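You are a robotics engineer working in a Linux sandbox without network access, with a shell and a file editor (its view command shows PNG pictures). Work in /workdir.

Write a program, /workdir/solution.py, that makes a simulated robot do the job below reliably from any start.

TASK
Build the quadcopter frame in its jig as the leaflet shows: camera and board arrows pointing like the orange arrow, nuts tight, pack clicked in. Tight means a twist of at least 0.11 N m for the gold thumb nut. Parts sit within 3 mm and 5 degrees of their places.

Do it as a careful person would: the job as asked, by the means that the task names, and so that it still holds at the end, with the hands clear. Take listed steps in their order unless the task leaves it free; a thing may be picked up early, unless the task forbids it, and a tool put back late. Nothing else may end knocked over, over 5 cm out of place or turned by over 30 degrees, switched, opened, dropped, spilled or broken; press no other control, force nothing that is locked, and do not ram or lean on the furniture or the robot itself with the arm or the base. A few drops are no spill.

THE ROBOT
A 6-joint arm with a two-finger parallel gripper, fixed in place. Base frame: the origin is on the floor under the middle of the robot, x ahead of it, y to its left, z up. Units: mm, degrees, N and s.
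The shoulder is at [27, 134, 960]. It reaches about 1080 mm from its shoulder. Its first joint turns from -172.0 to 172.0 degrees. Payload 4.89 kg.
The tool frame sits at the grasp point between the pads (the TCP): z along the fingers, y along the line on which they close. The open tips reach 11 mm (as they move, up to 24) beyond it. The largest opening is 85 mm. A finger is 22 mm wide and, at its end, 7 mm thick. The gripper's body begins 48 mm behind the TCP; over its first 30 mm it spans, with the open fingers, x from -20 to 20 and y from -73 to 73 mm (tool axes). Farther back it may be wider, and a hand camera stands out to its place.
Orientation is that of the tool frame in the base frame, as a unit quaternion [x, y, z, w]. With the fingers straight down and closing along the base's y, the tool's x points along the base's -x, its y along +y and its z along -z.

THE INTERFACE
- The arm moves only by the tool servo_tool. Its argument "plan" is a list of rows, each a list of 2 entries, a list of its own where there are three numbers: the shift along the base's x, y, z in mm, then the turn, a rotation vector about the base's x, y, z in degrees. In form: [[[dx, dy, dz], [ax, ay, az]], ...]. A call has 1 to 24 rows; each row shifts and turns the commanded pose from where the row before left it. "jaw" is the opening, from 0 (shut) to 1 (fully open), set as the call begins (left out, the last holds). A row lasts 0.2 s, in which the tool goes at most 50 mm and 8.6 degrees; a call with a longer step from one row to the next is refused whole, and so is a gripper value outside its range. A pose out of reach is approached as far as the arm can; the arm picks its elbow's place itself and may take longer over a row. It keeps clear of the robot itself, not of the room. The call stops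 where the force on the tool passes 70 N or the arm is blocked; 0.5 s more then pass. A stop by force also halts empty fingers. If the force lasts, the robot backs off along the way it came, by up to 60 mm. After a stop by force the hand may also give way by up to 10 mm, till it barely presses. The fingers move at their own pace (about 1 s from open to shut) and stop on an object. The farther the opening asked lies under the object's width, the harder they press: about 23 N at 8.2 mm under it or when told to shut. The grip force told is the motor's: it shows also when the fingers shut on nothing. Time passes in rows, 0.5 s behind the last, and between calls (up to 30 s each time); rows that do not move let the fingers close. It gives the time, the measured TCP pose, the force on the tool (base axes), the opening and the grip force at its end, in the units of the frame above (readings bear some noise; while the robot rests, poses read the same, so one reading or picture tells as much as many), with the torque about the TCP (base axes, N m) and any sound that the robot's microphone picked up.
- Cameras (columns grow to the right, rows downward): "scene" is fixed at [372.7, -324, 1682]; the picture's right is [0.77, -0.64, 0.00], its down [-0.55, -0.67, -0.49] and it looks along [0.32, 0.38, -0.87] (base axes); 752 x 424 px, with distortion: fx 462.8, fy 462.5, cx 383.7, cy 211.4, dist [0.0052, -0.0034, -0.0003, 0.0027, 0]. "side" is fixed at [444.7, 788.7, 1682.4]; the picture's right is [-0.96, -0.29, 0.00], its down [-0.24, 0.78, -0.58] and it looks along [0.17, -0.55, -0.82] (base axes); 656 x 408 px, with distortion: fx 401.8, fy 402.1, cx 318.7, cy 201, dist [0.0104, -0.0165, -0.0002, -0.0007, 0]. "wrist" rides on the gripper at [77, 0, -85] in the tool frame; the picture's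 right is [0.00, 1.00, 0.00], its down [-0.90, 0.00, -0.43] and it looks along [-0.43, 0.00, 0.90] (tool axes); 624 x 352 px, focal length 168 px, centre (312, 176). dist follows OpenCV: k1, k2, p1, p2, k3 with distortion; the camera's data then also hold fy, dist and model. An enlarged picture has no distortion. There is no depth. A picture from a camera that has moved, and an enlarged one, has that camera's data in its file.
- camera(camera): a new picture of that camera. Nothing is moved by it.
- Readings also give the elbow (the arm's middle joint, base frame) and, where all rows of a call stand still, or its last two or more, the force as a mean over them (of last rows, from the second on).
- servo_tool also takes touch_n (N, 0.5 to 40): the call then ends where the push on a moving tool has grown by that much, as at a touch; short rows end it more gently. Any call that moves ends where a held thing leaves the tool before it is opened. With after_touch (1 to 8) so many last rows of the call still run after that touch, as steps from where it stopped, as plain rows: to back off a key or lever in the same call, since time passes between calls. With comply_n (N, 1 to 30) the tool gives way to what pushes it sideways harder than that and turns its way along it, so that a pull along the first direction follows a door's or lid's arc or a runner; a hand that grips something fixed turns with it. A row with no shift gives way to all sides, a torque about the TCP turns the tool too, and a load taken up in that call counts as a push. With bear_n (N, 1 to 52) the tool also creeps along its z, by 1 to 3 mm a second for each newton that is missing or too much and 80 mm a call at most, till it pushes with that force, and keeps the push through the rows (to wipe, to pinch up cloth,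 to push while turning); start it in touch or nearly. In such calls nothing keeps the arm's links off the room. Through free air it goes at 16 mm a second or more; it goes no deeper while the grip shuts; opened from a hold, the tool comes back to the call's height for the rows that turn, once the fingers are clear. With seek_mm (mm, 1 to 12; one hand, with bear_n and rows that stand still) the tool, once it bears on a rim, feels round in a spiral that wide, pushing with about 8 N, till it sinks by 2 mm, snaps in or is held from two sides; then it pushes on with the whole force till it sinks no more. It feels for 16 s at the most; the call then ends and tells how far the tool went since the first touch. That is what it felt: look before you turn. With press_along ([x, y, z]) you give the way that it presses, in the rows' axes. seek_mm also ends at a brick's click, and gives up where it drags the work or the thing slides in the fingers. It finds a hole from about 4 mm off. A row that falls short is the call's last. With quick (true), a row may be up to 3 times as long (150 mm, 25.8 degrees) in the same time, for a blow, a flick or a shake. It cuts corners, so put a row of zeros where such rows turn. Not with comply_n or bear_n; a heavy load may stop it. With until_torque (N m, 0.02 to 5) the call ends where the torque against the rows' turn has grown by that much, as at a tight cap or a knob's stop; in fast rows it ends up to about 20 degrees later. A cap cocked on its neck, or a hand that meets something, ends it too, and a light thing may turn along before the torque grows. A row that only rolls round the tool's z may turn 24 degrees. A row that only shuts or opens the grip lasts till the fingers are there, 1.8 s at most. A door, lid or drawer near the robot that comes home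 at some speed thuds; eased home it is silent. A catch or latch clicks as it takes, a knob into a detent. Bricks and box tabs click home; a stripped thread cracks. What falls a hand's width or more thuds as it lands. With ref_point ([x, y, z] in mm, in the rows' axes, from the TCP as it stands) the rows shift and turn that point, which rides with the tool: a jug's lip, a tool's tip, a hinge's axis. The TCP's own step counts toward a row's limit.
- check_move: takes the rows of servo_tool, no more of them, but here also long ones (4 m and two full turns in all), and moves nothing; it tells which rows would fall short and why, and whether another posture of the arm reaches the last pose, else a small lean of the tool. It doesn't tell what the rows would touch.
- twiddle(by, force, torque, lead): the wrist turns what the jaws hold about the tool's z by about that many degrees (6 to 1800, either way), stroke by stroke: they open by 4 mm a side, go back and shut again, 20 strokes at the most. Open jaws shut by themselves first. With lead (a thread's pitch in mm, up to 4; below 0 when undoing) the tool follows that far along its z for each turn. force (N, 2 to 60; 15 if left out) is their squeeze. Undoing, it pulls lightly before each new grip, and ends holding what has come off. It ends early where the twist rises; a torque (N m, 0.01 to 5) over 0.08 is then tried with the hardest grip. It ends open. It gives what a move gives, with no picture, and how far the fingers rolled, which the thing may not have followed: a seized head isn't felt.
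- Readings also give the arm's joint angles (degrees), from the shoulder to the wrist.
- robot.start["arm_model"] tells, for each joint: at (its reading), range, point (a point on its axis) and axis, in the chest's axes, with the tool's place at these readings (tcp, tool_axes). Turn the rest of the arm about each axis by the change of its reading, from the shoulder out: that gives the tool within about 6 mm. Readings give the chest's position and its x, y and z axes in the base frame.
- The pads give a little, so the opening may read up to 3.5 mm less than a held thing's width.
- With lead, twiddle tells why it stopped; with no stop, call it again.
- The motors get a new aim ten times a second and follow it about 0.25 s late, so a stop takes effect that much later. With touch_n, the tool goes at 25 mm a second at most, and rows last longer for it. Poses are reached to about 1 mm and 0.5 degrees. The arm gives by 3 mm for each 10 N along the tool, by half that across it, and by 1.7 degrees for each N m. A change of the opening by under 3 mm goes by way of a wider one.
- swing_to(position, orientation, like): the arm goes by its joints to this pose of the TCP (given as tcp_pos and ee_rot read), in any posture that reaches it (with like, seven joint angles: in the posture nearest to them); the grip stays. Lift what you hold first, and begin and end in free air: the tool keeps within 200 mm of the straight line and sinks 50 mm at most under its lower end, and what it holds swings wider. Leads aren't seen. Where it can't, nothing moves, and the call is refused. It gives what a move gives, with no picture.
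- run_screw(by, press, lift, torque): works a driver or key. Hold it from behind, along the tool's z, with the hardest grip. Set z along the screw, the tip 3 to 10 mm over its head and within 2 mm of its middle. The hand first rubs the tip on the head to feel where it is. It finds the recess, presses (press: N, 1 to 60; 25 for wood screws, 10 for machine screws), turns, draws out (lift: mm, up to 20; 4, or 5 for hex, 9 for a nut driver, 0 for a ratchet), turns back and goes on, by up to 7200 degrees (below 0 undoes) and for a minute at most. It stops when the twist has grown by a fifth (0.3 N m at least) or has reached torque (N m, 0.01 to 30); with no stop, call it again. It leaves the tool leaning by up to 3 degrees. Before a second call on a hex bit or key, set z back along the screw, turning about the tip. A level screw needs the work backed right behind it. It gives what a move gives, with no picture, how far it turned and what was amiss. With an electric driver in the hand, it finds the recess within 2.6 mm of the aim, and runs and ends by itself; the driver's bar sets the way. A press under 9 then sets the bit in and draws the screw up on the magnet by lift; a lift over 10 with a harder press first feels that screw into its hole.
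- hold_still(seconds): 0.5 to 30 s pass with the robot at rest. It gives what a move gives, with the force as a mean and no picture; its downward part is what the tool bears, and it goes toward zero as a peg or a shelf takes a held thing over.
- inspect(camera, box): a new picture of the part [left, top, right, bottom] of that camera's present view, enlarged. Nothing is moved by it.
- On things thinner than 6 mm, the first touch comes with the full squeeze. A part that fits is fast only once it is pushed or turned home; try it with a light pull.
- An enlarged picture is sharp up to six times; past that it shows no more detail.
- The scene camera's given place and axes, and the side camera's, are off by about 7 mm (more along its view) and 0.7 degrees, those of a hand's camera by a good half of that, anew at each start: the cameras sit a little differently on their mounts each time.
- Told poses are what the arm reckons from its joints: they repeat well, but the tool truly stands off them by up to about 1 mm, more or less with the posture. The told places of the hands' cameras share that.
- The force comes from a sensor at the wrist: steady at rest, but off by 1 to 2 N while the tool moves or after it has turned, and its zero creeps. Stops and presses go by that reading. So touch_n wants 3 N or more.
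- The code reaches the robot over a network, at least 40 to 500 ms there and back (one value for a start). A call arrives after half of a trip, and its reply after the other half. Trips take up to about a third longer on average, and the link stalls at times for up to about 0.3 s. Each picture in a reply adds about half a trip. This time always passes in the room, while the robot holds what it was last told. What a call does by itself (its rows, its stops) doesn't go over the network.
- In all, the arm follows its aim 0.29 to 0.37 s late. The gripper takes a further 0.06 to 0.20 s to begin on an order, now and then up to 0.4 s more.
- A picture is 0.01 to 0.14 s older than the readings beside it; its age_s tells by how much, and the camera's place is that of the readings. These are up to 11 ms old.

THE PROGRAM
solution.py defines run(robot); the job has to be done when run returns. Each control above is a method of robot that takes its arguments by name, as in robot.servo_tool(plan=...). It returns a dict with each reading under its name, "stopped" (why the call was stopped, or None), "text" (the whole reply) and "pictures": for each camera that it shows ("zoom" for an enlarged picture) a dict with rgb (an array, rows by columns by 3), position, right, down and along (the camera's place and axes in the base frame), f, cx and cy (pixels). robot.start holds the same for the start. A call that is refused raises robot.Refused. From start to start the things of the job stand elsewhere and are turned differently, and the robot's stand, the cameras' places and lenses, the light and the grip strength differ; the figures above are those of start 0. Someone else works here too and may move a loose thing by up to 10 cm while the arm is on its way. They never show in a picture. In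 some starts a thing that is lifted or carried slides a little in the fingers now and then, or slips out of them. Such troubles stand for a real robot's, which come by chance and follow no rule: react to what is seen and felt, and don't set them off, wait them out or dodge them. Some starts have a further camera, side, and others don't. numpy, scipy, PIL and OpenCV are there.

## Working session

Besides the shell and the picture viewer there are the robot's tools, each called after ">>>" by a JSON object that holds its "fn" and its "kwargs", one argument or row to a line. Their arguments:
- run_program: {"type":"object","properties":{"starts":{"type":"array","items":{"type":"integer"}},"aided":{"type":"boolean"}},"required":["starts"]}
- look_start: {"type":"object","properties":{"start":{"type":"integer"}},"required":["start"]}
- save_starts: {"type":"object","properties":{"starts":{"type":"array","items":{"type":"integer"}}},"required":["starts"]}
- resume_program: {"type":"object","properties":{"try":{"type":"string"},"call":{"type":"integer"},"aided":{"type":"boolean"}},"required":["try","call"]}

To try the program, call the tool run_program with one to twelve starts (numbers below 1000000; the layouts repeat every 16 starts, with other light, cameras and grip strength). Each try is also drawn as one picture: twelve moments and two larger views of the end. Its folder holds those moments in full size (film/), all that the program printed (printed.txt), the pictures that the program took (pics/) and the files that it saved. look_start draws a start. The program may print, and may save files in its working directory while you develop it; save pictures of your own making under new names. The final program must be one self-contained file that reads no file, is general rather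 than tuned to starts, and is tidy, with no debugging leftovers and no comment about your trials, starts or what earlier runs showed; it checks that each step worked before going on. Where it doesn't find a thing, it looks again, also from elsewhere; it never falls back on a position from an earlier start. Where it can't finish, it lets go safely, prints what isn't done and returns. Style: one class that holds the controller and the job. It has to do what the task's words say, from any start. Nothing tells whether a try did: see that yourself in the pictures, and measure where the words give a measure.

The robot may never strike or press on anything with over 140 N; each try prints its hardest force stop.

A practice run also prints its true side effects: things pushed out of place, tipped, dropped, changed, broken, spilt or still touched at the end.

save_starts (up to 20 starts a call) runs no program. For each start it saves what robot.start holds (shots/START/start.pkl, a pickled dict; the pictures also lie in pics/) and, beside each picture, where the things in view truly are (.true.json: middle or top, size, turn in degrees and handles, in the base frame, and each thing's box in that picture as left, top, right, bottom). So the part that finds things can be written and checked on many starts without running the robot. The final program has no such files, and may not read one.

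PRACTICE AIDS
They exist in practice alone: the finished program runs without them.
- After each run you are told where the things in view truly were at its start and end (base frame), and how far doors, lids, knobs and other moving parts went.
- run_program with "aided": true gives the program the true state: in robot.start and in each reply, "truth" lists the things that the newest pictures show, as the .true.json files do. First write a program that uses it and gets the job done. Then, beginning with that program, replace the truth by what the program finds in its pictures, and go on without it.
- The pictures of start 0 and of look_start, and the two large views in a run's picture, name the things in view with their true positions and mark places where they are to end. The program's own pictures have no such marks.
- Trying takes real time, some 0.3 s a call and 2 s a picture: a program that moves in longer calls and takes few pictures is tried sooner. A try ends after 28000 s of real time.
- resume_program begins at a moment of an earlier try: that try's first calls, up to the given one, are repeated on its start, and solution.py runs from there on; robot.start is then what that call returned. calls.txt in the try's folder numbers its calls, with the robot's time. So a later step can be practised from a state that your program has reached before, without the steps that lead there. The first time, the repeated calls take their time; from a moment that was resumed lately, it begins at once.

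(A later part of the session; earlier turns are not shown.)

```bash
cd /workdir/dev; cat s0_head.py s1_geom.py s2_shape.py
```

```text
import itertools
import math
from types import SimpleNamespace

import cv2
import numpy as np
from scipy.spatial import ConvexHull
from scipy.spatial.transform import Rotation

# ---------------------------------------------------------------- geometry

X, Y, Z = np.eye(3)


def unit(v):
    v = np.asarray(v, float)
    return v / (np.linalg.norm(v, axis=-1, keepdims=True) + 1e-12)


def turn(vector):
    """Rotation matrix of a rotation vector in degrees."""
    return cv2.Rodrigues(np.radians(np.asarray(vector, float)))[0]


def turn_of(matrix):
    """Rotation vector, in degrees, of a rotation matrix or a pose."""
    return Rotation.from_matrix(matrix[:3, :3]).as_rotvec(degrees=True)


def pose(place=(0, 0, 0), rot=(0, 0, 0)):
    """4 x 4 pose from a place and a rotation (matrix or vector in degrees)."""
    T = np.eye(4)
    T[:3, :3] = rot if np.ndim(rot) == 2 else turn(rot)
    T[:3, 3] = place
    return T


def inv(T):
    return pose(-T[:3, :3].T @ T[:3, 3], T[:3, :3].T)


def carry(T, points):
    return np.asarray(points, float) @ T[:3, :3].T + T[:3, 3]


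def shifted(T, by):
    return pose(T[:3, 3] + by, T[:3, :3])


def nudged(T, step, about):
    """T shifted by step[:3] and turned by step[3:] about a point, in the outer axes."""
    R = turn(step[3:])
    return pose(about + step[:3] + R @ (T[:3, 3] - about), R @ T[:3, :3])


def angle(a, b):
    return math.degrees(math.acos(np.clip(unit(a) @ unit(b), -1, 1)))


def wrap(degrees):
    return (degrees + 180) % 360 - 180


def heading(v):
    return math.degrees(math.atan2(v[1], v[0]))


def swing(a, b):
    """The least rotation that takes direction a to direction b."""
    axis = np.cross(a, b)
    if np.linalg.norm(axis) < 1e-9:
        axis = np.cross(a, X if abs(unit(a)[0]) < .9 else Y)
    return turn(unit(axis) * angle(a, b))


def apart(A, B):
    """Distance and angle between two poses."""
    return np.linalg.norm(A[:3, 3] - B[:3, 3]), np.linalg.norm(turn_of(A @ inv(B)))

# ---------------------------------------------------------------- shapes
# A piece is (edges, solids, skin). An edge row holds a point, its tangent, the normals of the two
# faces that meet there, its rounding radius, the length it stands for, and for the flank of a
# rod the side it is on. A solid is a convex set of planes; the skin is a cloud of surface points.

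FACES = 10


def edge(a, b, n1, n2, radius=0., side=0., weight=1., step=2.):
    a, b = np.asarray(a, float), np.asarray(b, float)
    length = np.linalg.norm(b - a)
    n = max(1, int(length / step + .437))
    at = a + (np.arange(n)[:, None] + .5) / n * (b - a)
    rest = np.r_[unit(b - a), n1, n2, radius, weight * length / n, side]
    return np.c_[at, np.tile(rest, (n, 1))]


def hull(points):
    """Planes (normal, offset) of the convex hull of some points, padded to FACES rows."""
    planes = ConvexHull(points).equations
    planes = planes[np.unique(planes.round(3) + 0., axis=0, return_index=True)[1]]
    return planes[np.arange(FACES) % len(planes)]


def ring(radius, x=0., y=0., n=16):
    a = np.arange(n) * 2 * np.pi / n
    return np.c_[x + radius * np.cos(a), y + radius * np.sin(a)]


def mirrored(half):
    """Closed outline from its half with y >= 0, given from +x to -x."""
    return list(half) + [(x, -y) for x, y in half[::-1] if y]


def quartered(quarter):
    """Closed outline from its first quadrant, given from +x to +y."""
    return mirrored(list(quarter) + [(-x, y) for x, y in quarter[::-1]])


def at_height(outline, z):
    return np.c_[np.asarray(outline, float), np.full(len(outline), float(z))]


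def mark(outline, z, facing=Z, weight=1., step=2.):
    """A printed outline, or the rim of a hole, on a level face."""
    p = at_height(outline, z)
    rows = [edge(a, b, facing, facing, weight=weight, step=step) for a, b in zip(p, np.roll(p, -1, 0))]
    return np.vstack(rows), [], np.zeros((0, 3))


def slab(outline, z0, z1, cores=None, weight=1., step=2., foot=1.):
    """An upright prism; cores are convex outlines that fill it, where it isn't convex itself."""
    low, high = at_height(outline, z0), at_height(outline, z1)
    rows, skin = [], []
    for a, b, c, d in zip(low, np.roll(low, -1, 0), high, np.roll(high, -1, 0)):
        out = unit(np.cross(b - a, Z))
        rows += [edge(a, b, -Z, out, weight=weight * foot, step=step), edge(c, d, Z, out, weight=weight, step=step)]
        skin += [np.linspace(p, q, int(np.linalg.norm(b - a) / 3) + 2) for p, q in ((a, b), (c, d))]
    corner = low[:, :2].min(0)
    grid = np.mgrid[corner[0] + 2:low[:, 0].max():5, corner[1] + 2:low[:, 1].max():5].reshape(2, -1).T
    contour = low[:, :2].astype(np.float32)
    grid = grid[[cv2.pointPolygonTest(contour, tuple(map(float, g)), False) > 0 for g in grid]]
    solids = [hull(np.r_[at_height(c, z0), at_height(c, z1)]) for c in cores or [outline]]
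    return np.vstack(rows), solids, np.vstack(skin + [at_height(grid, z1)])


def block(xs, ys, zs, radius=0., weight=1., step=2., foot=1.):
    """A box with rounded edges."""
    low, high = np.sort([xs, ys, zs], axis=1).T.astype(float)
    axes, rows = np.eye(3), []
    for k, s, t in itertools.product(range(3), (-1, 1), (-1, 1)):
        i, j = (k + 1) % 3, (k + 2) % 3
        a = low + radius
        a[i] = high[i] - radius if s > 0 else a[i]
        a[j] = high[j] - radius if t > 0 else a[j]
        b = a.copy()
        b[k] = high[k] - radius
        under = (s * axes[i] + t * axes[j])[2] < 0
        rows.append(edge(a, b, s * axes[i], t * axes[j], radius, 0, weight * (foot if under else 1), step))
    lines = [np.linspace(a, b, int((b - a) / 3.5) + 2) for a, b in zip(low, high)]
    grid = np.stack(np.meshgrid(*lines), -1).reshape(-1, 3)
    skin = grid[((grid == low) | (grid == high)).any(1)]
    return np.vstack(rows), [hull(lattice(*zip(low + .3 * radius, high - .3 * radius)))], skin


def rod(radius, z0, z1, x=0., y=0., ends=(1., 1.), weight=1., step=2.):
    """An upright cylinder; ends weighs its lower and upper rim."""
    rows = [edge((x, y, z0), (x, y, z1), 0 * Z, 0 * Z, radius, side, weight, step) for side in (-1, 1)]
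    n = max(12, int(6.3 * radius / step))
    out = at_height(ring(1, n=n), 0)
    for z, facing, share in ((z0, -Z, ends[0]), (z1, Z, ends[1])):
        rest = np.tile([0, weight * share * 6.3 * radius / n, 0], (n, 1))
        rows.append(np.c_[radius * out + (x, y, z), np.cross(Z, out), np.tile(facing, (n, 1)), out, rest])
    core = ring(radius, x, y, 8)
    skin = [at_height(ring(radius, x, y, max(4, int(2 * radius))), z) for z in np.linspace(z0, z1, int((z1 - z0) / 3) + 2)]
    skin += [at_height(ring(r, x, y, 8), z1) for r in np.arange(radius - 4, 0, -4)]
    return np.vstack(rows), [hull(np.r_[at_height(core, z0), at_height(core, z1)])], np.vstack(skin)


def moved_solids(T, solids):
    normals = solids[..., :3] @ T[:3, :3].T
    return np.concatenate([normals, solids[..., 3:] - (normals @ T[:3, 3])[..., None]], -1)


def moved(T, piece):
    rows, solids, skin = piece
    rows = np.c_[carry(T, rows[:, :3]), (rows[:, 3:12].reshape(-1, 3) @ T[:3, :3].T).reshape(-1, 9), rows[:, 12:]]
    return rows, [moved_solids(T, s) for s in solids], carry(T, skin)


def way(tint="dark", spots=(), leans=((0, 0, 0),), lifts=(0,)):
    """How a thing may lie: the spots that then show its tint, its turns at rest, its heights over the table."""
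    return SimpleNamespace(tint=tint, spots=np.reshape(spots, (-1, 3)), leans=leans, lifts=lifts)


def settling(skin):
    """Many directions that may point up in a body's own frame, and for each the one that does once it lies at rest."""
    k = np.arange(1500) + .5
    z = 1 - k / 750
    ups = np.r_[np.eye(3), -np.eye(3), np.c_[np.sqrt(1 - z * z)[:, None] * np.c_[np.cos(2.4 * k), np.sin(2.4 * k)], z]]
    heights = ((skin.mean(0) - skin[ConvexHull(skin).vertices]) @ ups.T).max(0)
    lower = np.where(ups @ ups.T > .975, heights, np.inf).argmin(1)
    for _ in range(5):
        lower = lower[lower]
    return ups, lower


def shape(pieces, *ways, period=360, slack=(9, 9, 9, 12, 12, 12), sinks=()):
    """A thing's model. It looks the same after a turn by period degrees; sinks are the rims of its countersinks."""
    rows = np.vstack([p[0] for p in pieces])
    skin = np.vstack([p[2] for p in pieces])
    middle = (skin.min(0) + skin.max(0)) / 2
    ups, ends = settling(skin)
    form = SimpleNamespace(edges=rows[rows[:, 13] > 0], solids=np.array([s for p in pieces for s in p[1]]), skin=skin,
                           middle=middle, reach=np.linalg.norm(skin - middle, axis=1).max(),
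                           ups=ups, ends=ups[ends], rests=ups[np.unique(ends)],
                           ways=list(ways) or [way()], period=period, slack=slack, underside=None)
    form.toppled = way(form.ways[-1].tint, form.ways[-1].spots, [turn_of(swing(up, Z)) for up in form.rests], (0, 6))
    if sinks:
        rims = np.vstack([mark(rim, 0, -Z)[0] for rim in sinks])
        form.underside = SimpleNamespace(edges=rims, solids=form.solids, middle=middle)
    return form


def lattice(*axes):
    return np.array(list(itertools.product(*axes)), float)


def corners(x, y):
    return [(x, y), (-x, y), (-x, -y), (x, -y)]


def oblong(x0, x1, y0, y1):
    return [(x1, y1), (x0, y1), (x0, y0), (x1, y0)]


def arrow(tail, neck, tip, shaft, head, y=0.):
    return [(a, y + b) for a, b in mirrored([(tip, 0), (neck, head), (neck, shaft), (tail, shaft)])]


POSTS, STUDS = corners(70, 21), corners(15.25, 15.25)
FIXED = (20, 20, 1, .1, .1, 6)
PLATE = way("dark", lattice((-72, -30, 0, 30, 72), (-12, 12), (3,)),
            lattice((-28, -14, 0, 14, 28), (-19, -12, -6, 0, 6, 12, 19), (0,)), (0, 6, 17))
FLAT = [(0, 0, 0), (-15, 0, 0), (15, 0, 0), (0, -15, 0), (0, 15, 0)]
TUBES = lattice((-3, 3), (-24, -14, 14, 24), (12, 26))


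def frame_plate(window):
    outline = quartered([(82, 24), (78, 28), (58, 28), (50, 24), (40, 24), (32, 28)])
    cores = [corners(82, 24), corners(32, 28), oblong(58, 78, -28, 28), oblong(-78, -58, -28, 28)]
    opening = np.array(quartered([(8, 5), (6.8, 7.8), (4, 9)]))
    return [slab(outline, 0, 3, cores, step=3)] + [mark(opening + (x, 0), 3, weight=1.5) for x in (-window, window)]


def bottom_plate():
    return shape(frame_plate(46)
                 + [rod(1.85, 3, 45, x, y, (0, 0), .7) for x, y in POSTS]
                 + [rod(1.3, 3, 35, x, y, (0, 0), .5) for x, y in STUDS]
                 + [rod(1.5, 3, 7, x, y, (0, 0), .3) for x, y in corners(24, 24)], PLATE, period=180)


def clip_plate():
    return shape(frame_plate(56)
                 + [mark(ring(2.55, x, y, 12), 3, weight=2.5) for x, y in POSTS]
                 + [mark(corners(31, 15), 3.1, weight=.7, step=3)]
                 + [block((s * 22, s * 34), (t * 17.5, t * 20.3), (3, 11), .8, .4, 3) for s, t in corners(1, 1)]
                 + [block((s * 36.4, s * 39.4), (-12, 12), (3, 14), .8, .4, 3) for s in (-1, 1)], PLATE, period=180)


def motor_arm():
    """Its origin is where the frame's middle comes to lie, its x runs out to the motor."""
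    pad = [tuple(p) for p in ring(16, 110)[:6]]
    bar, neck = [(81.6, 5.95), (44, 7.93), (16.7, 6.95), (9.7, 0)], [(98, 10.3)]
    cores = [mirrored(bar), mirrored(neck + bar[:1]), ring(16, 110, 0, 8)]
    return shape([slab(mirrored(pad + neck + bar), 0, 5, cores),
                  mark(ring(1.8, 21.57, 0, 12), 5, weight=3), mark(ring(1.8, 34, 0, 12), 5, weight=3),
                  block((67.7, 79.4), (-3.5, 3.5), (5, 6.8), 0, .6, foot=0),
                  rod(14.3, 5, 22.5, 110, 0, (.3, 1.5)), rod(5.5, 22.5, 24.5, 110, 0, (0, .5), .5),
                  rod(2.45, 25, 39, 110, 0, (0, 1), .7)],
                 way("copper", np.tile(at_height(ring(10, 110, n=8), 22), (2, 1)),
                     lattice((-24, 0, 24), (-12, -6, 0, 6, 12), (0,)), (0, 6, 15)),
                 way("dark", np.r_[lattice(range(16, 100, 10), (0,), (3,)), lattice((101, 110, 119), (-8, 0, 8), (10, 18))],
                     [turn_of(turn((0, a, 0)) @ turn((b, 0, 0))) for a in (-12, -6, 0) for b in (-93, 93)], (0, 6)))


def clamp_plate():
    pieces = [slab(quartered([(32, 19), (29.66, 24.66), (24, 27)]), 0, 3, [quartered([(32, 19), (24, 27)])])]
    for z, facing in ((0, -Z), (3, Z)):
        pieces += [mark(ring(1.9, x, y, 12), z, facing, 2.5) for x, y in STUDS] + [mark(ring(8, n=24), z, facing)]
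    return shape(pieces, way("red", lattice((-24, -10, 10, 24), (-20, -8, 8, 20), (3,)), FLAT, (0, 6, 17)), period=180)


def board(tint, *chips):
    pieces = [slab(quartered([(20, 16), (18.83, 18.83), (16, 20)]), 3.2, 4.8, [quartered([(20, 16), (16, 20)])]),
              mark(arrow(-2.8, 5.9, 16.1, 2.6, 7.1), 4.8, weight=2.5, step=1.5)]
    for x, y in STUDS:
        pieces += [rod(3.8, 0, 7.6, x, y, (.3, .6), .8), mark(ring(1.77, x, y, 12), 8, weight=1.5)]
    return shape(pieces + [block(xs, ys, (4.8, 6.1), 0, .5, foot=.5) for xs, ys in chips],
                 way(tint, lattice((-8, -4, 8, 14), (-8.5, 8.5), (4.8,)), FLAT, (0, 6, 15)))


def mount_frame():
    pieces = []
    for s in (-1, 1):
        pieces += [rod(5.1, .5, 32.9, 0, s * 21, (.6, 2), step=1.5),
                   block((-5, 5), (s * 9.8, s * 17.3), (3.6, 29.1), 1.7, .6),
                   mark(ring(2.37, 0, s * 21, 12), 33, weight=3), mark(ring(2.37, 0, s * 21, 12), 0, -Z, 3)]
    return pieces


def camera_mount():
    lens = pose((0, 0, 16.6), (0, 90, 0))
    return shape(mount_frame() + [block((-9, 9), (-9.75, 9.75), (7, 25.5), 1.2),
                                  moved(lens, rod(5.4, 9, 16, ends=(0, 0))),
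                                  moved(lens, rod(6.9, 16, 21.7, ends=(.5, .5)))],
                 way("orange", TUBES, FLAT + [(0, a, 0) for a in (-90, -35, 45, 70)], (0, 6)))


def aerial_mount():
    whip = pose((0, 0, 10.5), (0, -60, 0))
    return shape(mount_frame() + [block((-5, 5), (-9.7, 9.7), (4.2, 21.4), 1.2, .7),
                                  moved(whip, rod(2.05, 5, 52, ends=(0, 0))),
                                  moved(whip, rod(7.8, 54.8, 63.5, ends=(.5, .5))),
                                  moved(whip, rod(5.3, 52, 66, ends=(.3, .3), weight=.3))],
                 way("blue", TUBES, lattice((-12, 0, 12), (-45, -33, -20, 0), (0,)), (0, 6)))


def thumb_nut():
    faces = [mark(ring(radius, n=n), z, facing, weight) for z, facing in ((11, Z), (0, -Z))
             for radius, n, weight in ((2.25, 12, 2), (7.5, 36, 1))]
    return shape([rod(8, .55, 10.45, step=1.2)] + faces,
                 way("yellow", np.tile(at_height(ring(5, n=6), 8), (4, 1)), lattice((0, 30, 90), (0,), (0,)), (0, 6, 15)),
                 sinks=[ring(3.05, n=24)])


def pack():
    label = oblong(-30, 30, 4, 26)
    return shape([block((-36, 36), (-17, 17), (0, 30), 2.5)]
                 + [moved(pose(rot=(90, 0, 0)), mark(label, s * 17.1, s * Z, .7)) for s in (-1, 1)],
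                 way("yellow", lattice(range(-30, 31, 12), (-10, 0, 10), (29,)), FLAT, (0, 6)), period=180)


ORANGE_ARROW = lattice(range(-20, 20, 4), (-77, -71), (0,))


def jig():
    """Its origin lies on the middle of its plate, its x runs along the orange arrow."""
    pieces = [block((-107.8, 107.8), (-99.8, 99.8), (-6, 0), 1.8, .4, 5, 0),
              mark(arrow(-27, 0, 27, 6.8, 18.9, -74), 0, weight=1.5, step=3)]
    pieces += [mark(ring(4.05, x, y, 12), .3, weight=1.5) for x, y in corners(100, 92)]
    pieces += [rod(11.95, 0, 12.4, x, y, (.3, 1.5), step=3) for x, y in corners(77.78, 77.78)]
    pieces += [block((s * 62, s * 78), (t * 28.7, t * 35), (0, 14.8), 1.2, .7, 3, .3) for s, t in corners(1, 1)]
    for s in (-1, 1):
        pieces += [block((s * 50, s * 81.8), (-18, 18), (0, 9.7), 1.2, .7, 3, .3),
                   block((s * 82.8, s * 89.9), (-18, 18), (0, 14.8), 1.2, .7, 3, .3)]
    return shape(pieces, slack=(20, 20, 10, .1, .1, 6))


def tray(x, y, rests, covered=()):
    """A flat tray with rests on it, bare or covered by parts, each given by its middle, half sizes and height."""
    return shape([slab(corners(x, y), -6, 0, step=6, foot=0)]
                 + [slab(oblong(a - da, a + da, b - db, b + db), 0, h, weight=weight, step=3, foot=0)
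                    for group, weight in ((rests, 1), (covered, 0)) for a, b, da, db, h in group], slack=FIXED)


def leaflet():
    sheet = pose((0, 0, 3), (60, 0, 0))
    return shape([moved(sheet, slab(oblong(-210, 210, 0, 297), -2, 0, step=8, foot=0)),
                  slab(oblong(-210, 210, 0, 160), 0, 3, step=40, weight=0)], slack=FIXED)


def all_shapes():
    return {"jig": jig(), "leaflet": leaflet(),
            "arm tray": tray(130, 98, [(x, y, dx, dy, 10) for x in (-96, -32, 32, 96)
                                       for y, dx, dy in ((40, 12, 9), (-30, 11, 4))]),
            "plate tray": tray(201, 39, [(x, 0, 5, 20, 12) for x in (-150.5, -55.5, 55.5, 150.5)]),
            "board tray": tray(140, 112, [(x, y, 1.5, 1.5, 9) for x in (-110, 15) for y in (4, -38)]
                               + [(-13, -15, 2, 6, 20)],
                               [(-86.5, 69.5, 12.5, 12.5, 12), (6.5, 69.5, 10.5, 10.5, 12), (89.5, 69.5, 10.5, 10.5, 12),
                                (89.5, -10.5, 10.5, 10.5, 12)]),
            "bottom": bottom_plate(), "arm": motor_arm(), "clamp": clamp_plate(),
            "blue": board("navy", ((-15.5, -8.5), (-6, 6))),
            "green": board("green", ((-16, -6), (-5, 5)), ((-2, 2), (10, 14))),
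            "purple": board("purple", ((-15.5, -6.5), (-8, 8)), ((-2.5, 6.5), (-14, -10))),
            "camera": camera_mount(), "aerial": aerial_mount(), "clip": clip_plate(), "nut": thumb_nut(), "pack": pack()}
```

```bash
cd /workdir/dev; cat s3_see.py s4_find.py
```

```text
# ---------------------------------------------------------------- fitting shapes to pictures

STEPS_PER_SLOPE = 20000


def make_view(rgb, camera, f, cx, cy, blockers=None):
    """A picture with the pose of its camera and the solids that stand before it."""
    return SimpleNamespace(rgb=rgb, camera=camera, f=f, c=np.array([cx, cy], float), slopes={}, tints={},
                           size=np.array(rgb.shape[1::-1]), blockers=blockers, fresh=np.ones(rgb.shape[:2], np.float32))


def project(view, points):
    p = (points - view.camera[:3, 3]) @ view.camera[:3, :3]
    return view.c + view.f * p[..., :2] / np.maximum(p[..., 2:], 1.)


def rays(view, pixels):
    p = (np.asarray(pixels, float) - view.c) / view.f
    return unit(np.concatenate([p, np.ones(p.shape[:-1] + (1,))], -1) @ view.camera[:3, :3].T)


def on_level(view, pixels, z):
    """Where the rays through some pixels meet the height z."""
    d = rays(view, pixels)
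    return view.camera[:3, 3] + d * (z - view.camera[2, 3]) / np.minimum(d[..., 2:], -1e-3)


def slopes(view, level):
    """Colour gradients of a picture, on a scale that evens out light and dark; level 2 halves it, and so on."""
    if level not in view.slopes:
        image = np.log(view.rgb.astype(np.float32) + 30)
        if level > 1:
            image = cv2.resize(image, None, fx=1 / level, fy=1 / level, interpolation=cv2.INTER_AREA)
        image = cv2.GaussianBlur(image, (0, 0), .8 if level == 1 else .6)
        view.slopes[level] = [cv2.Sobel(image, cv2.CV_32F, k, 1 - k, scale=STEPS_PER_SLOPE / 8).astype(np.int16) for k in (1, 0)]
    return view.slopes[level]


def hidden(points, eye, solids, skin=.25):
    """Which points have one of the solids, less its outermost skin, between them and the eye."""
    result = np.zeros(len(points), bool)
    if solids is None or not len(solids) or not len(points):
        return result
    planes = solids.reshape(-1, 4).astype(np.float32)
    at_eye = (planes[:, :3] @ eye + planes[:, 3] + skin).astype(np.float32)[:, None]
    at_point = planes[:, :3] @ points.T.astype(np.float32) + planes[:, 3:] + np.float32(skin)
    cross = at_point / (at_point - at_eye + np.float32(1e-9))
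    size = (len(solids), FACES, len(points))
    enter = np.where(at_point > 0, np.where(at_eye > 0, np.float32(2), cross), np.float32(0)).reshape(size).max(1)
    leave = np.where((at_point <= 0) & (at_eye > 0), cross, np.float32(1)).reshape(size).min(1)
    return (enter < leave).any(0)


def contour(rows, eye):
    """The point of each edge that shows as a line from the eye, and how much that line counts."""
    at, tangent, n1, n2, radius, weight, side = (rows[:, :3], rows[:, 3:6], rows[:, 6:9], rows[:, 9:12],
                                                 rows[:, 12], rows[:, 13], rows[:, 14])
    sight = unit(eye - at)
    front1, front2 = (n1 * sight).sum(1) > .02, (n2 * sight).sum(1) > .02
    across = np.cross(tangent, sight)
    foreshortened = np.linalg.norm(across, axis=1)
    across = unit(across)
    outward = np.where(side != 0, side, np.sign((across * (n1 + n2)).sum(1)))
    crease = front1 & front2
    offset = np.where(crease[:, None], unit(n1 + n2), across * outward[:, None])
    weight = weight * foreshortened * (front1 | front2 | (side != 0)) * np.where(crease & (radius > .3), .3, 1)
    return at + radius[:, None] * offset, weight


def outline_in(view, form, T, others=None, every=1):
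    """The edge points of a shape at pose T that a view can show: rows, points, pixels, normals, weights."""
    rows = np.arange(0, len(form.edges), every)
    eye = view.camera[:3, 3]
    own_eye = carry(inv(T), eye)
    own, weight = contour(form.edges[rows], own_eye)
    points = carry(T, own)
    pixels = project(view, points)
    keep = (weight > 0) & (pixels > 3).all(1) & (pixels < view.size - 3).all(1)
    keep[keep] = ~hidden(own[keep], own_eye, form.solids)
    for solids in (view.blockers, others):
        keep[keep] = ~hidden(points[keep], eye, solids, -.3 if solids is view.blockers else .4)
    rows, points, pixels = rows[keep], points[keep], pixels[keep]
    along = unit(project(view, points + .1 * form.edges[rows, 3:6] @ T[:3, :3].T) - pixels)
    return rows, points, pixels, np.c_[-along[:, 1], along[:, 0]], weight[keep] * every


def edge_evidence(view, pixels, normals, level, reach):
    """Up to four image edges that cross each normal: their offsets in pixels and their strengths, 0 to 1."""
    steps = np.arange(-reach - 1, reach + 2, dtype=np.float32)
    where = (pixels[:, None] / level - .5 + steps[:, None] * normals[:, None]).astype(np.float32)
    gx, gy = (cv2.remap(g, where, None, cv2.INTER_LINEAR) / np.float32(STEPS_PER_SLOPE) for g in slopes(view, level))
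    nx, ny = (normals[:, k, None, None].astype(np.float32) for k in (0, 1))
    across, along = ((gx * nx + gy * ny) ** 2).sum(2), ((gy * nx - gx * ny) ** 2).sum(2)
    size = np.sqrt(across)
    before, here, after = size[:, :-2], size[:, 1:-1], size[:, 2:]
    strength = (across / (across + 4 * along + .028 ** 2))[:, 1:-1] * ((here >= before) & (here > after))
    strength *= cv2.remap(view.fresh, (where[:, 1:-1] + .5) * level - .5, None, cv2.INTER_NEAREST)
    offset = steps[1:-1] + np.clip(.5 * (after - before) / (2 * here - before - after + 1e-9), -.5, .5)
    best = np.argsort(-strength * (1 + .1 * np.minimum(here, 1)), axis=1)[:, :4]
    return np.take_along_axis(offset, best, 1) * level, np.take_along_axis(strength, best, 1)


def pull(view, points, normals):
    """How far each point's image goes along its normal, in pixels, per mm that the point moves."""
    R = view.camera[:3, :3]
    p = (points - view.camera[:3, 3]) @ R
    return np.c_[normals, -(normals * p[:, :2]).sum(1) / p[:, 2]] @ R.T * (view.f / p[:, 2:])


def measure(view, form, T, span, others=None, every=1):
    """Edge candidates within span mm of a shape's outline, in mm, and how a move of the shape shifts that outline."""
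    centre = carry(T, form.middle)
    depth = (centre - view.camera[:3, 3]) @ view.camera[:3, 2]
    if depth < 20:
        return None
    rows, points, pixels, normals, weight = outline_in(view, form, T, others, every)
    if len(rows) < 6:
        return None
    scale = view.f / depth
    level = 1 if span * scale < 11 else 2 if span * scale < 24 else 4
    offset, strength = edge_evidence(view, pixels, normals, level, max(3, int(span * scale / level)))
    g = pull(view, points, normals) / scale
    return SimpleNamespace(offset=offset / scale, strength=strength, weight=weight, grain=np.full(len(rows), level / scale),
                           J=np.c_[g, np.radians(np.cross(points - centre, g))], rows=rows, points=points)


def joined(items):
    return SimpleNamespace(**{k: np.concatenate([getattr(m, k) for m in items]) for k in vars(items[0])})


def matches(m, shift, blur):
    """For each outline point, once shifted: the offset of its likeliest image edge and that edge's merit."""
    merit = m.strength * np.exp(-.5 * (m.offset - shift[:, None]) ** 2 / (blur ** 2 + (.8 * m.grain[:, None]) ** 2))
    pick = np.arange(len(shift)), merit.argmax(1)
    return m.offset[pick], merit[pick]


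def settle(m, J, blurs, stiffness, rest):
    """Robust least squares for the step that lays the outline on image edges, with a spring towards rest."""
    step = np.zeros(J.shape[1])
    for blur in blurs:
        offset, merit = matches(m, J @ step, blur)
        w = m.weight * merit / (blur ** 2 + (.8 * m.grain) ** 2) / 20
        H = J.T @ (J * w[:, None]) + stiffness
        step = np.linalg.solve(H, J.T @ (w * offset) + stiffness @ rest)
    return step, H


def fit(form, T, views, span=4., slack=(10, 10, 10, 15, 15, 15), others=None, finest=.6, axes=np.eye(3)):
    """Refine the pose of a shape. slack tells how well it is known along and about the axes (mm, degrees)."""
    first, both = T, np.kron(np.eye(2), axes)
    stiffness = both @ np.diag(1 / np.square(slack, dtype=float)) @ both.T
    while True:
        last = span <= finest
        found = [measure(v, form, T, max(span, .6), others, 2 if span > 2 else 1) for v in views]
        found = [m for m in found if m]
        if not found:
            return SimpleNamespace(T=T, score=0., seen=0., doubt=99.)
        m, centre = joined(found), carry(T, form.middle)
        rest = np.r_[carry(first, form.middle) - centre, turn_of(first @ inv(T))]
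        step, H = settle(m, m.J, span * np.array([.5, .5, .4, .33, .27, .22]) * (.5 if last else 1), stiffness, rest)
        T = nudged(T, step, centre)
        if last:
            merit = matches(m, m.J @ step, .15)[1]
            lengthwise = abs(form.edges[m.rows, 3]) > .8
            shares = [(merit[k] @ m.weight[k] + .3) / (m.weight[k].sum() + 1) for k in (lengthwise, ~lengthwise)]
            return SimpleNamespace(T=T, score=float(np.sqrt(np.prod(shares))), seen=float(m.weight.sum()),
                                   doubt=float(np.sqrt(np.trace(np.linalg.inv(H)[:3, :3]))))
        span *= .6


def sunk(form, T, views):
    """How strongly some views speak for (above 0) or against the countersinks being on the underside at pose T."""
    facing = [v for v in views if unit(v.camera[:3, 3] - T[:3, 3]) @ T[:3, 2] < -.3]
    found = [m for m in (measure(v, form.underside, T, 1) for v in facing) if m]
    return sum((matches(m, 0 * m.weight, .1)[1] - .28) @ m.weight for m in found)

# ---------------------------------------------------------------- finding things anywhere
# Pictures are swept through a grid of cells over the table. Each cell gathers how well the views
# show an edge of each direction, and each colour, there; a shape is then slid over that grid.

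CELL, BINS, LAYERS = 3., 8, 24

# Hue and its tolerance in degrees, and the least saturation.
COLOURS = {"red": (4, 14, .45), "orange": (22, 11, .45), "yellow": (45, 12, .3), "green": (150, 40, .25),
           "blue": (218, 16, .55), "navy": (226, 20, .3), "purple": (272, 22, .3)}
TINTS = list(COLOURS) + ["dark", "copper"]


def tints(rgb):
    """How much each pixel is of each tint, 0 to 1."""
    hue, saturation, value = cv2.split(cv2.cvtColor(rgb.astype(np.float32) + 1, cv2.COLOR_RGB2HSV))
    maps = [np.clip(1.5 - abs(wrap(hue - h)) / dh, 0, 1) * np.clip((saturation - s) / .1 + .5, 0, 1)
            for h, dh, s in COLOURS.values()]
    glare = np.clip(1.5 - abs(hue - 57) / 7, 0, 1) * np.clip((saturation - .12) / .1, 0, 1) * (value > 215)
    maps[TINTS.index("yellow")] = np.maximum(maps[TINTS.index("yellow")], glare)
    dark = np.clip((.8 - value / np.percentile(value[::4, ::4], 60)) / .2, 0, 1) * np.clip((.55 - saturation) / .1, 0, 1)
    copper = np.clip(1.5 - abs(wrap(hue - 20)) / 18, 0, 1) * np.clip((saturation - .25) / .15, 0, 1)
    return maps + [cv2.dilate(m.astype(np.float32), np.ones((n, n))) for m, n in ((dark, 3), (copper, 5))]


def edge_maps(rgb, fresh):
    """How clearly an edge of each direction runs near each pixel, less what mere texture would give."""
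    image = cv2.GaussianBlur(np.log(rgb.astype(np.float32) + 30), (0, 0), .7)
    gx, gy = (cv2.Sobel(image, cv2.CV_32F, k, 1 - k, scale=1 / 8) for k in (1, 0))
    xx, xy, yy = (cv2.GaussianBlur((a * b).sum(2), (0, 0), .7) for a, b in ((gx, gx), (gx, gy), (gy, gy)))
    power = xx + yy + .025 ** 2
    near = cv2.getStructuringElement(cv2.MORPH_ELLIPSE, (5, 5))
    maps = [cv2.dilate(np.maximum(((xx - yy) * math.cos(a) + 2 * xy * math.sin(a)) / power, 0) ** 3 * fresh, near)
            for a in np.arange(BINS) * 2 * math.pi / BINS]
    texture = .5 * sum(maps) / BINS
    return [np.maximum(m - texture, 0) for m in maps]


def sweep(views, low, high, floor):
    """The grid of evidence between two corners: layers of height, channels, rows, columns."""
    low, high = np.asarray(low[:2], float), np.asarray(high[:2], float)
    size = tuple(int(n) for n in (high - low) / CELL + 1)
    total = np.zeros((LAYERS, size[1], size[0], BINS + len(TINTS) + 1), np.uint16)
    for view in views:
        eye = view.camera[:3, 3]
        ground = on_level(view, np.array(corners(.5, .5)) * view.size + view.size / 2, floor)[:, :2]
        a, b = np.maximum(ground.min(0), low - 60), np.minimum(ground.max(0), high + 60)
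        if (b - a < 20).any():
            continue
        xs, ys = np.meshgrid(np.arange(a[0], b[0]), np.arange(a[1], b[1]))
        pixels = project(view, np.dstack([xs, ys, 0 * xs + floor])).astype(np.float32)
        blur = max(.3, .4 * view.f / (eye[2] - floor))
        flat = cv2.remap(cv2.GaussianBlur(view.rgb, (0, 0), blur), pixels - .5, None, cv2.INTER_LINEAR,
                         borderMode=cv2.BORDER_REFLECT)
        inside = ((pixels > 3) & (pixels < view.size - 3)).all(2).astype(np.float32)
        fresh = cv2.remap(view.fresh, pixels - .5, None, cv2.INTER_NEAREST)
        maps = edge_maps(flat, fresh) + [m * fresh for m in tints(flat)] + [1]
        stack = np.dstack([cv2.convertScaleAbs(cv2.blur(m * inside, (3, 3)), alpha=255) for m in maps])
        for layer in range(LAYERS):
            k = (eye[2] - floor) / (eye[2] - floor - layer * CELL)
            to_flat = np.c_[np.eye(2) * k * CELL, eye[:2] + k * (low - eye[:2]) - a]
            total[layer] += cv2.warpAffine(stack, to_flat, size, flags=cv2.INTER_NEAREST | cv2.WARP_INVERSE_MAP)
    cells = np.empty((LAYERS, total.shape[3] - 1, size[1], size[0]), np.uint8)
    for layer, sums in zip(cells, total):
        layer[:] = (sums[..., :-1] / (sums[..., -1:] / np.float32(255) + .1)).transpose(2, 0, 1)
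    return SimpleNamespace(cells=cells, corner=np.r_[low, floor])


def stencil(form, R, count=56):
    """Some edge points of a shape that is turned by R and seen from above, and their tangents."""
    T = pose(-R @ form.middle, R)
    T[2, 3] = -(form.skin @ R[2]).min()
    above = make_view(np.zeros((2000, 2000, 0)), pose((0, -300 * (form.reach > 250), 1500), (180, 0, 0)), 1500, 1000, 1000)
    rows, points, _, _, weight = outline_in(above, form, T)
    weight = weight * (points[:, 2] < (LAYERS - 1) * CELL)
    pick = np.searchsorted(weight.cumsum(), (np.arange(count) + .5) / count * weight.sum())
    return T, points[pick], form.edges[rows[pick], 3:6] @ R.T


def slide(grid, form, how, count):
    """The likeliest poses of a shape in a grid, among the ways in which it may lie."""
    layers, _, height, width = grid.cells.shape
    margin = int(form.reach / CELL + 2) * (width + 1)
    flat = np.zeros((layers, BINS + 1, height * width + 2 * margin), np.uint16)
    for k, channel in enumerate([*range(BINS), BINS + TINTS.index(how.tint)]):
        flat[:, k, margin:-margin] = grid.cells[:, channel].reshape(layers, -1)
    best, which, poses = np.zeros(height * width, np.uint16), np.zeros(height * width, np.int32), []
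    for lean in how.leans:
        T, points, tangents = stencil(form, turn(lean))
        points = np.r_[points, carry(T, how.spots)]
        for yaw in np.linspace(0, form.period, int(form.period * form.reach / 320) + 4, endpoint=False):
            R = turn(yaw * Z)
            t = tangents @ R.T
            bins = np.round((np.arctan2(t[:, 1], t[:, 0]) / math.pi + .5) * BINS).astype(int) % BINS
            channel = list(bins) + [BINS] * len(how.spots)
            for lift in how.lifts:
                cell = np.round((points @ R.T + lift * Z) / CELL).astype(int)
                score = np.zeros_like(best)
                for c, z, at in zip(channel, cell[:, 2].clip(0, layers - 1), margin + cell[:, 1] * width + cell[:, 0]):
                    score += flat[z, c, at:at + len(score)]
                np.putmask(which, score > best, len(poses))
                np.maximum(best, score, out=best)
                poses.append(pose(lift * Z, R) @ T)
    best, found = best.reshape(height, width).astype(float), []
    for _ in range(count):
        y, x = np.unravel_index(best.argmax(), best.shape)
        found.append(shifted(poses[which[y * width + x]], grid.corner + (x * CELL, y * CELL, 0)))
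        for r, share in ((2, 0), (int(form.reach * .6 / CELL) + 2, .93)):
            best[max(y - r, 0):y + r + 1, max(x - r, 0):x + r + 1] *= share
    return found


def samples(views, tint, points, pixels=None):
    """How much some points, or else some pixels, are of a tint in each of the views that hold them."""
    found = []
    for view in views:
        if tint not in view.tints:
            view.tints.update(zip(TINTS, ((255 * m).astype(np.uint8) for m in tints(view.rgb))))
        where = project(view, points) if pixels is None else pixels
        x, y = where[((where > 0) & (where < view.size)).all(1)].astype(int).T
        found += list(view.tints[tint][y, x] / 255)
    return found


def tinted(form, how, T, views):
    """How well a shape at pose T stands out by its tint, 0 to 1: its spots show it and its surroundings don't."""
    inner, outer = samples(views, how.tint, carry(T, how.spots)), []
    for view in views:
        skin = project(view, carry(T, form.skin))
        rim = cv2.convexHull(skin.astype(np.float32))[:, 0]
        scale = view.f / np.linalg.norm(carry(T, form.middle) - view.camera[:3, 3])
        outer += samples([view], how.tint, None, np.vstack([rim + unit(rim - skin.mean(0)) * out * scale for out in (6, 14)]))
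    if not inner or not outer:
        return 1.
    return min(1, np.mean(inner) / .5) * min(1, 1.25 - 1.25 * np.mean(outer) * (how.tint not in ("navy", "dark")))


def claim(views, form, T, whole=False):
    """Mark the outline of a known thing in some views, or the whole of it, so that it counts less for others."""
    for view in views:
        if whole:
            cv2.fillConvexPoly(view.fresh, cv2.convexHull(project(view, carry(T, form.skin)).astype(np.int32)), .2)
            continue
        _, _, pixels, normals, _ = outline_in(view, form, T)
        along = normals[:, ::-1] * (4, -4)
        cv2.polylines(view.fresh, np.stack([pixels - along, pixels + along], 1).astype(np.int32), False, .2, 4)


def in_sight(view, form, T):
    """The share of a shape at pose T that lies within a view."""
    pixels = project(view, carry(T, form.skin[::7]))
    return ((pixels > 0) & (pixels < view.size)).all(1).mean()


def nearest_views(views, form, T, count=4):
    """The views that hold most of a shape."""
    def worth(view):
        return in_sight(view, form, T) * view.f / np.linalg.norm(carry(T, form.middle) - view.camera[:3, 3])
    return [v for v in sorted(views, key=worth, reverse=True)[:count] if worth(v) > 0]


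def search(grid, form, views, tries, others=None, toppled=False):
    """Fits of a shape at its likeliest places in a grid, the best first, each with its merit."""
    fits = []
    for how, T in [(how, T) for how in form.ways + [form.toppled][:int(toppled)] for T in slide(grid, form, how, tries)]:
        near = nearest_views(views, form, T)
        found = fit(form, T, near, 6, form.slack, others, 1.5)
        if found.score > .25:
            found = max(found, fit(form, found.T, near, 4, form.slack, others, 1.5), key=lambda f: f.score)
        found.merit = found.score * tinted(form, how, found.T, near) * min(1, found.seen / form.reach / 4)
        fits.append(found)
    return sorted(fits, key=lambda f: -f.merit)
```

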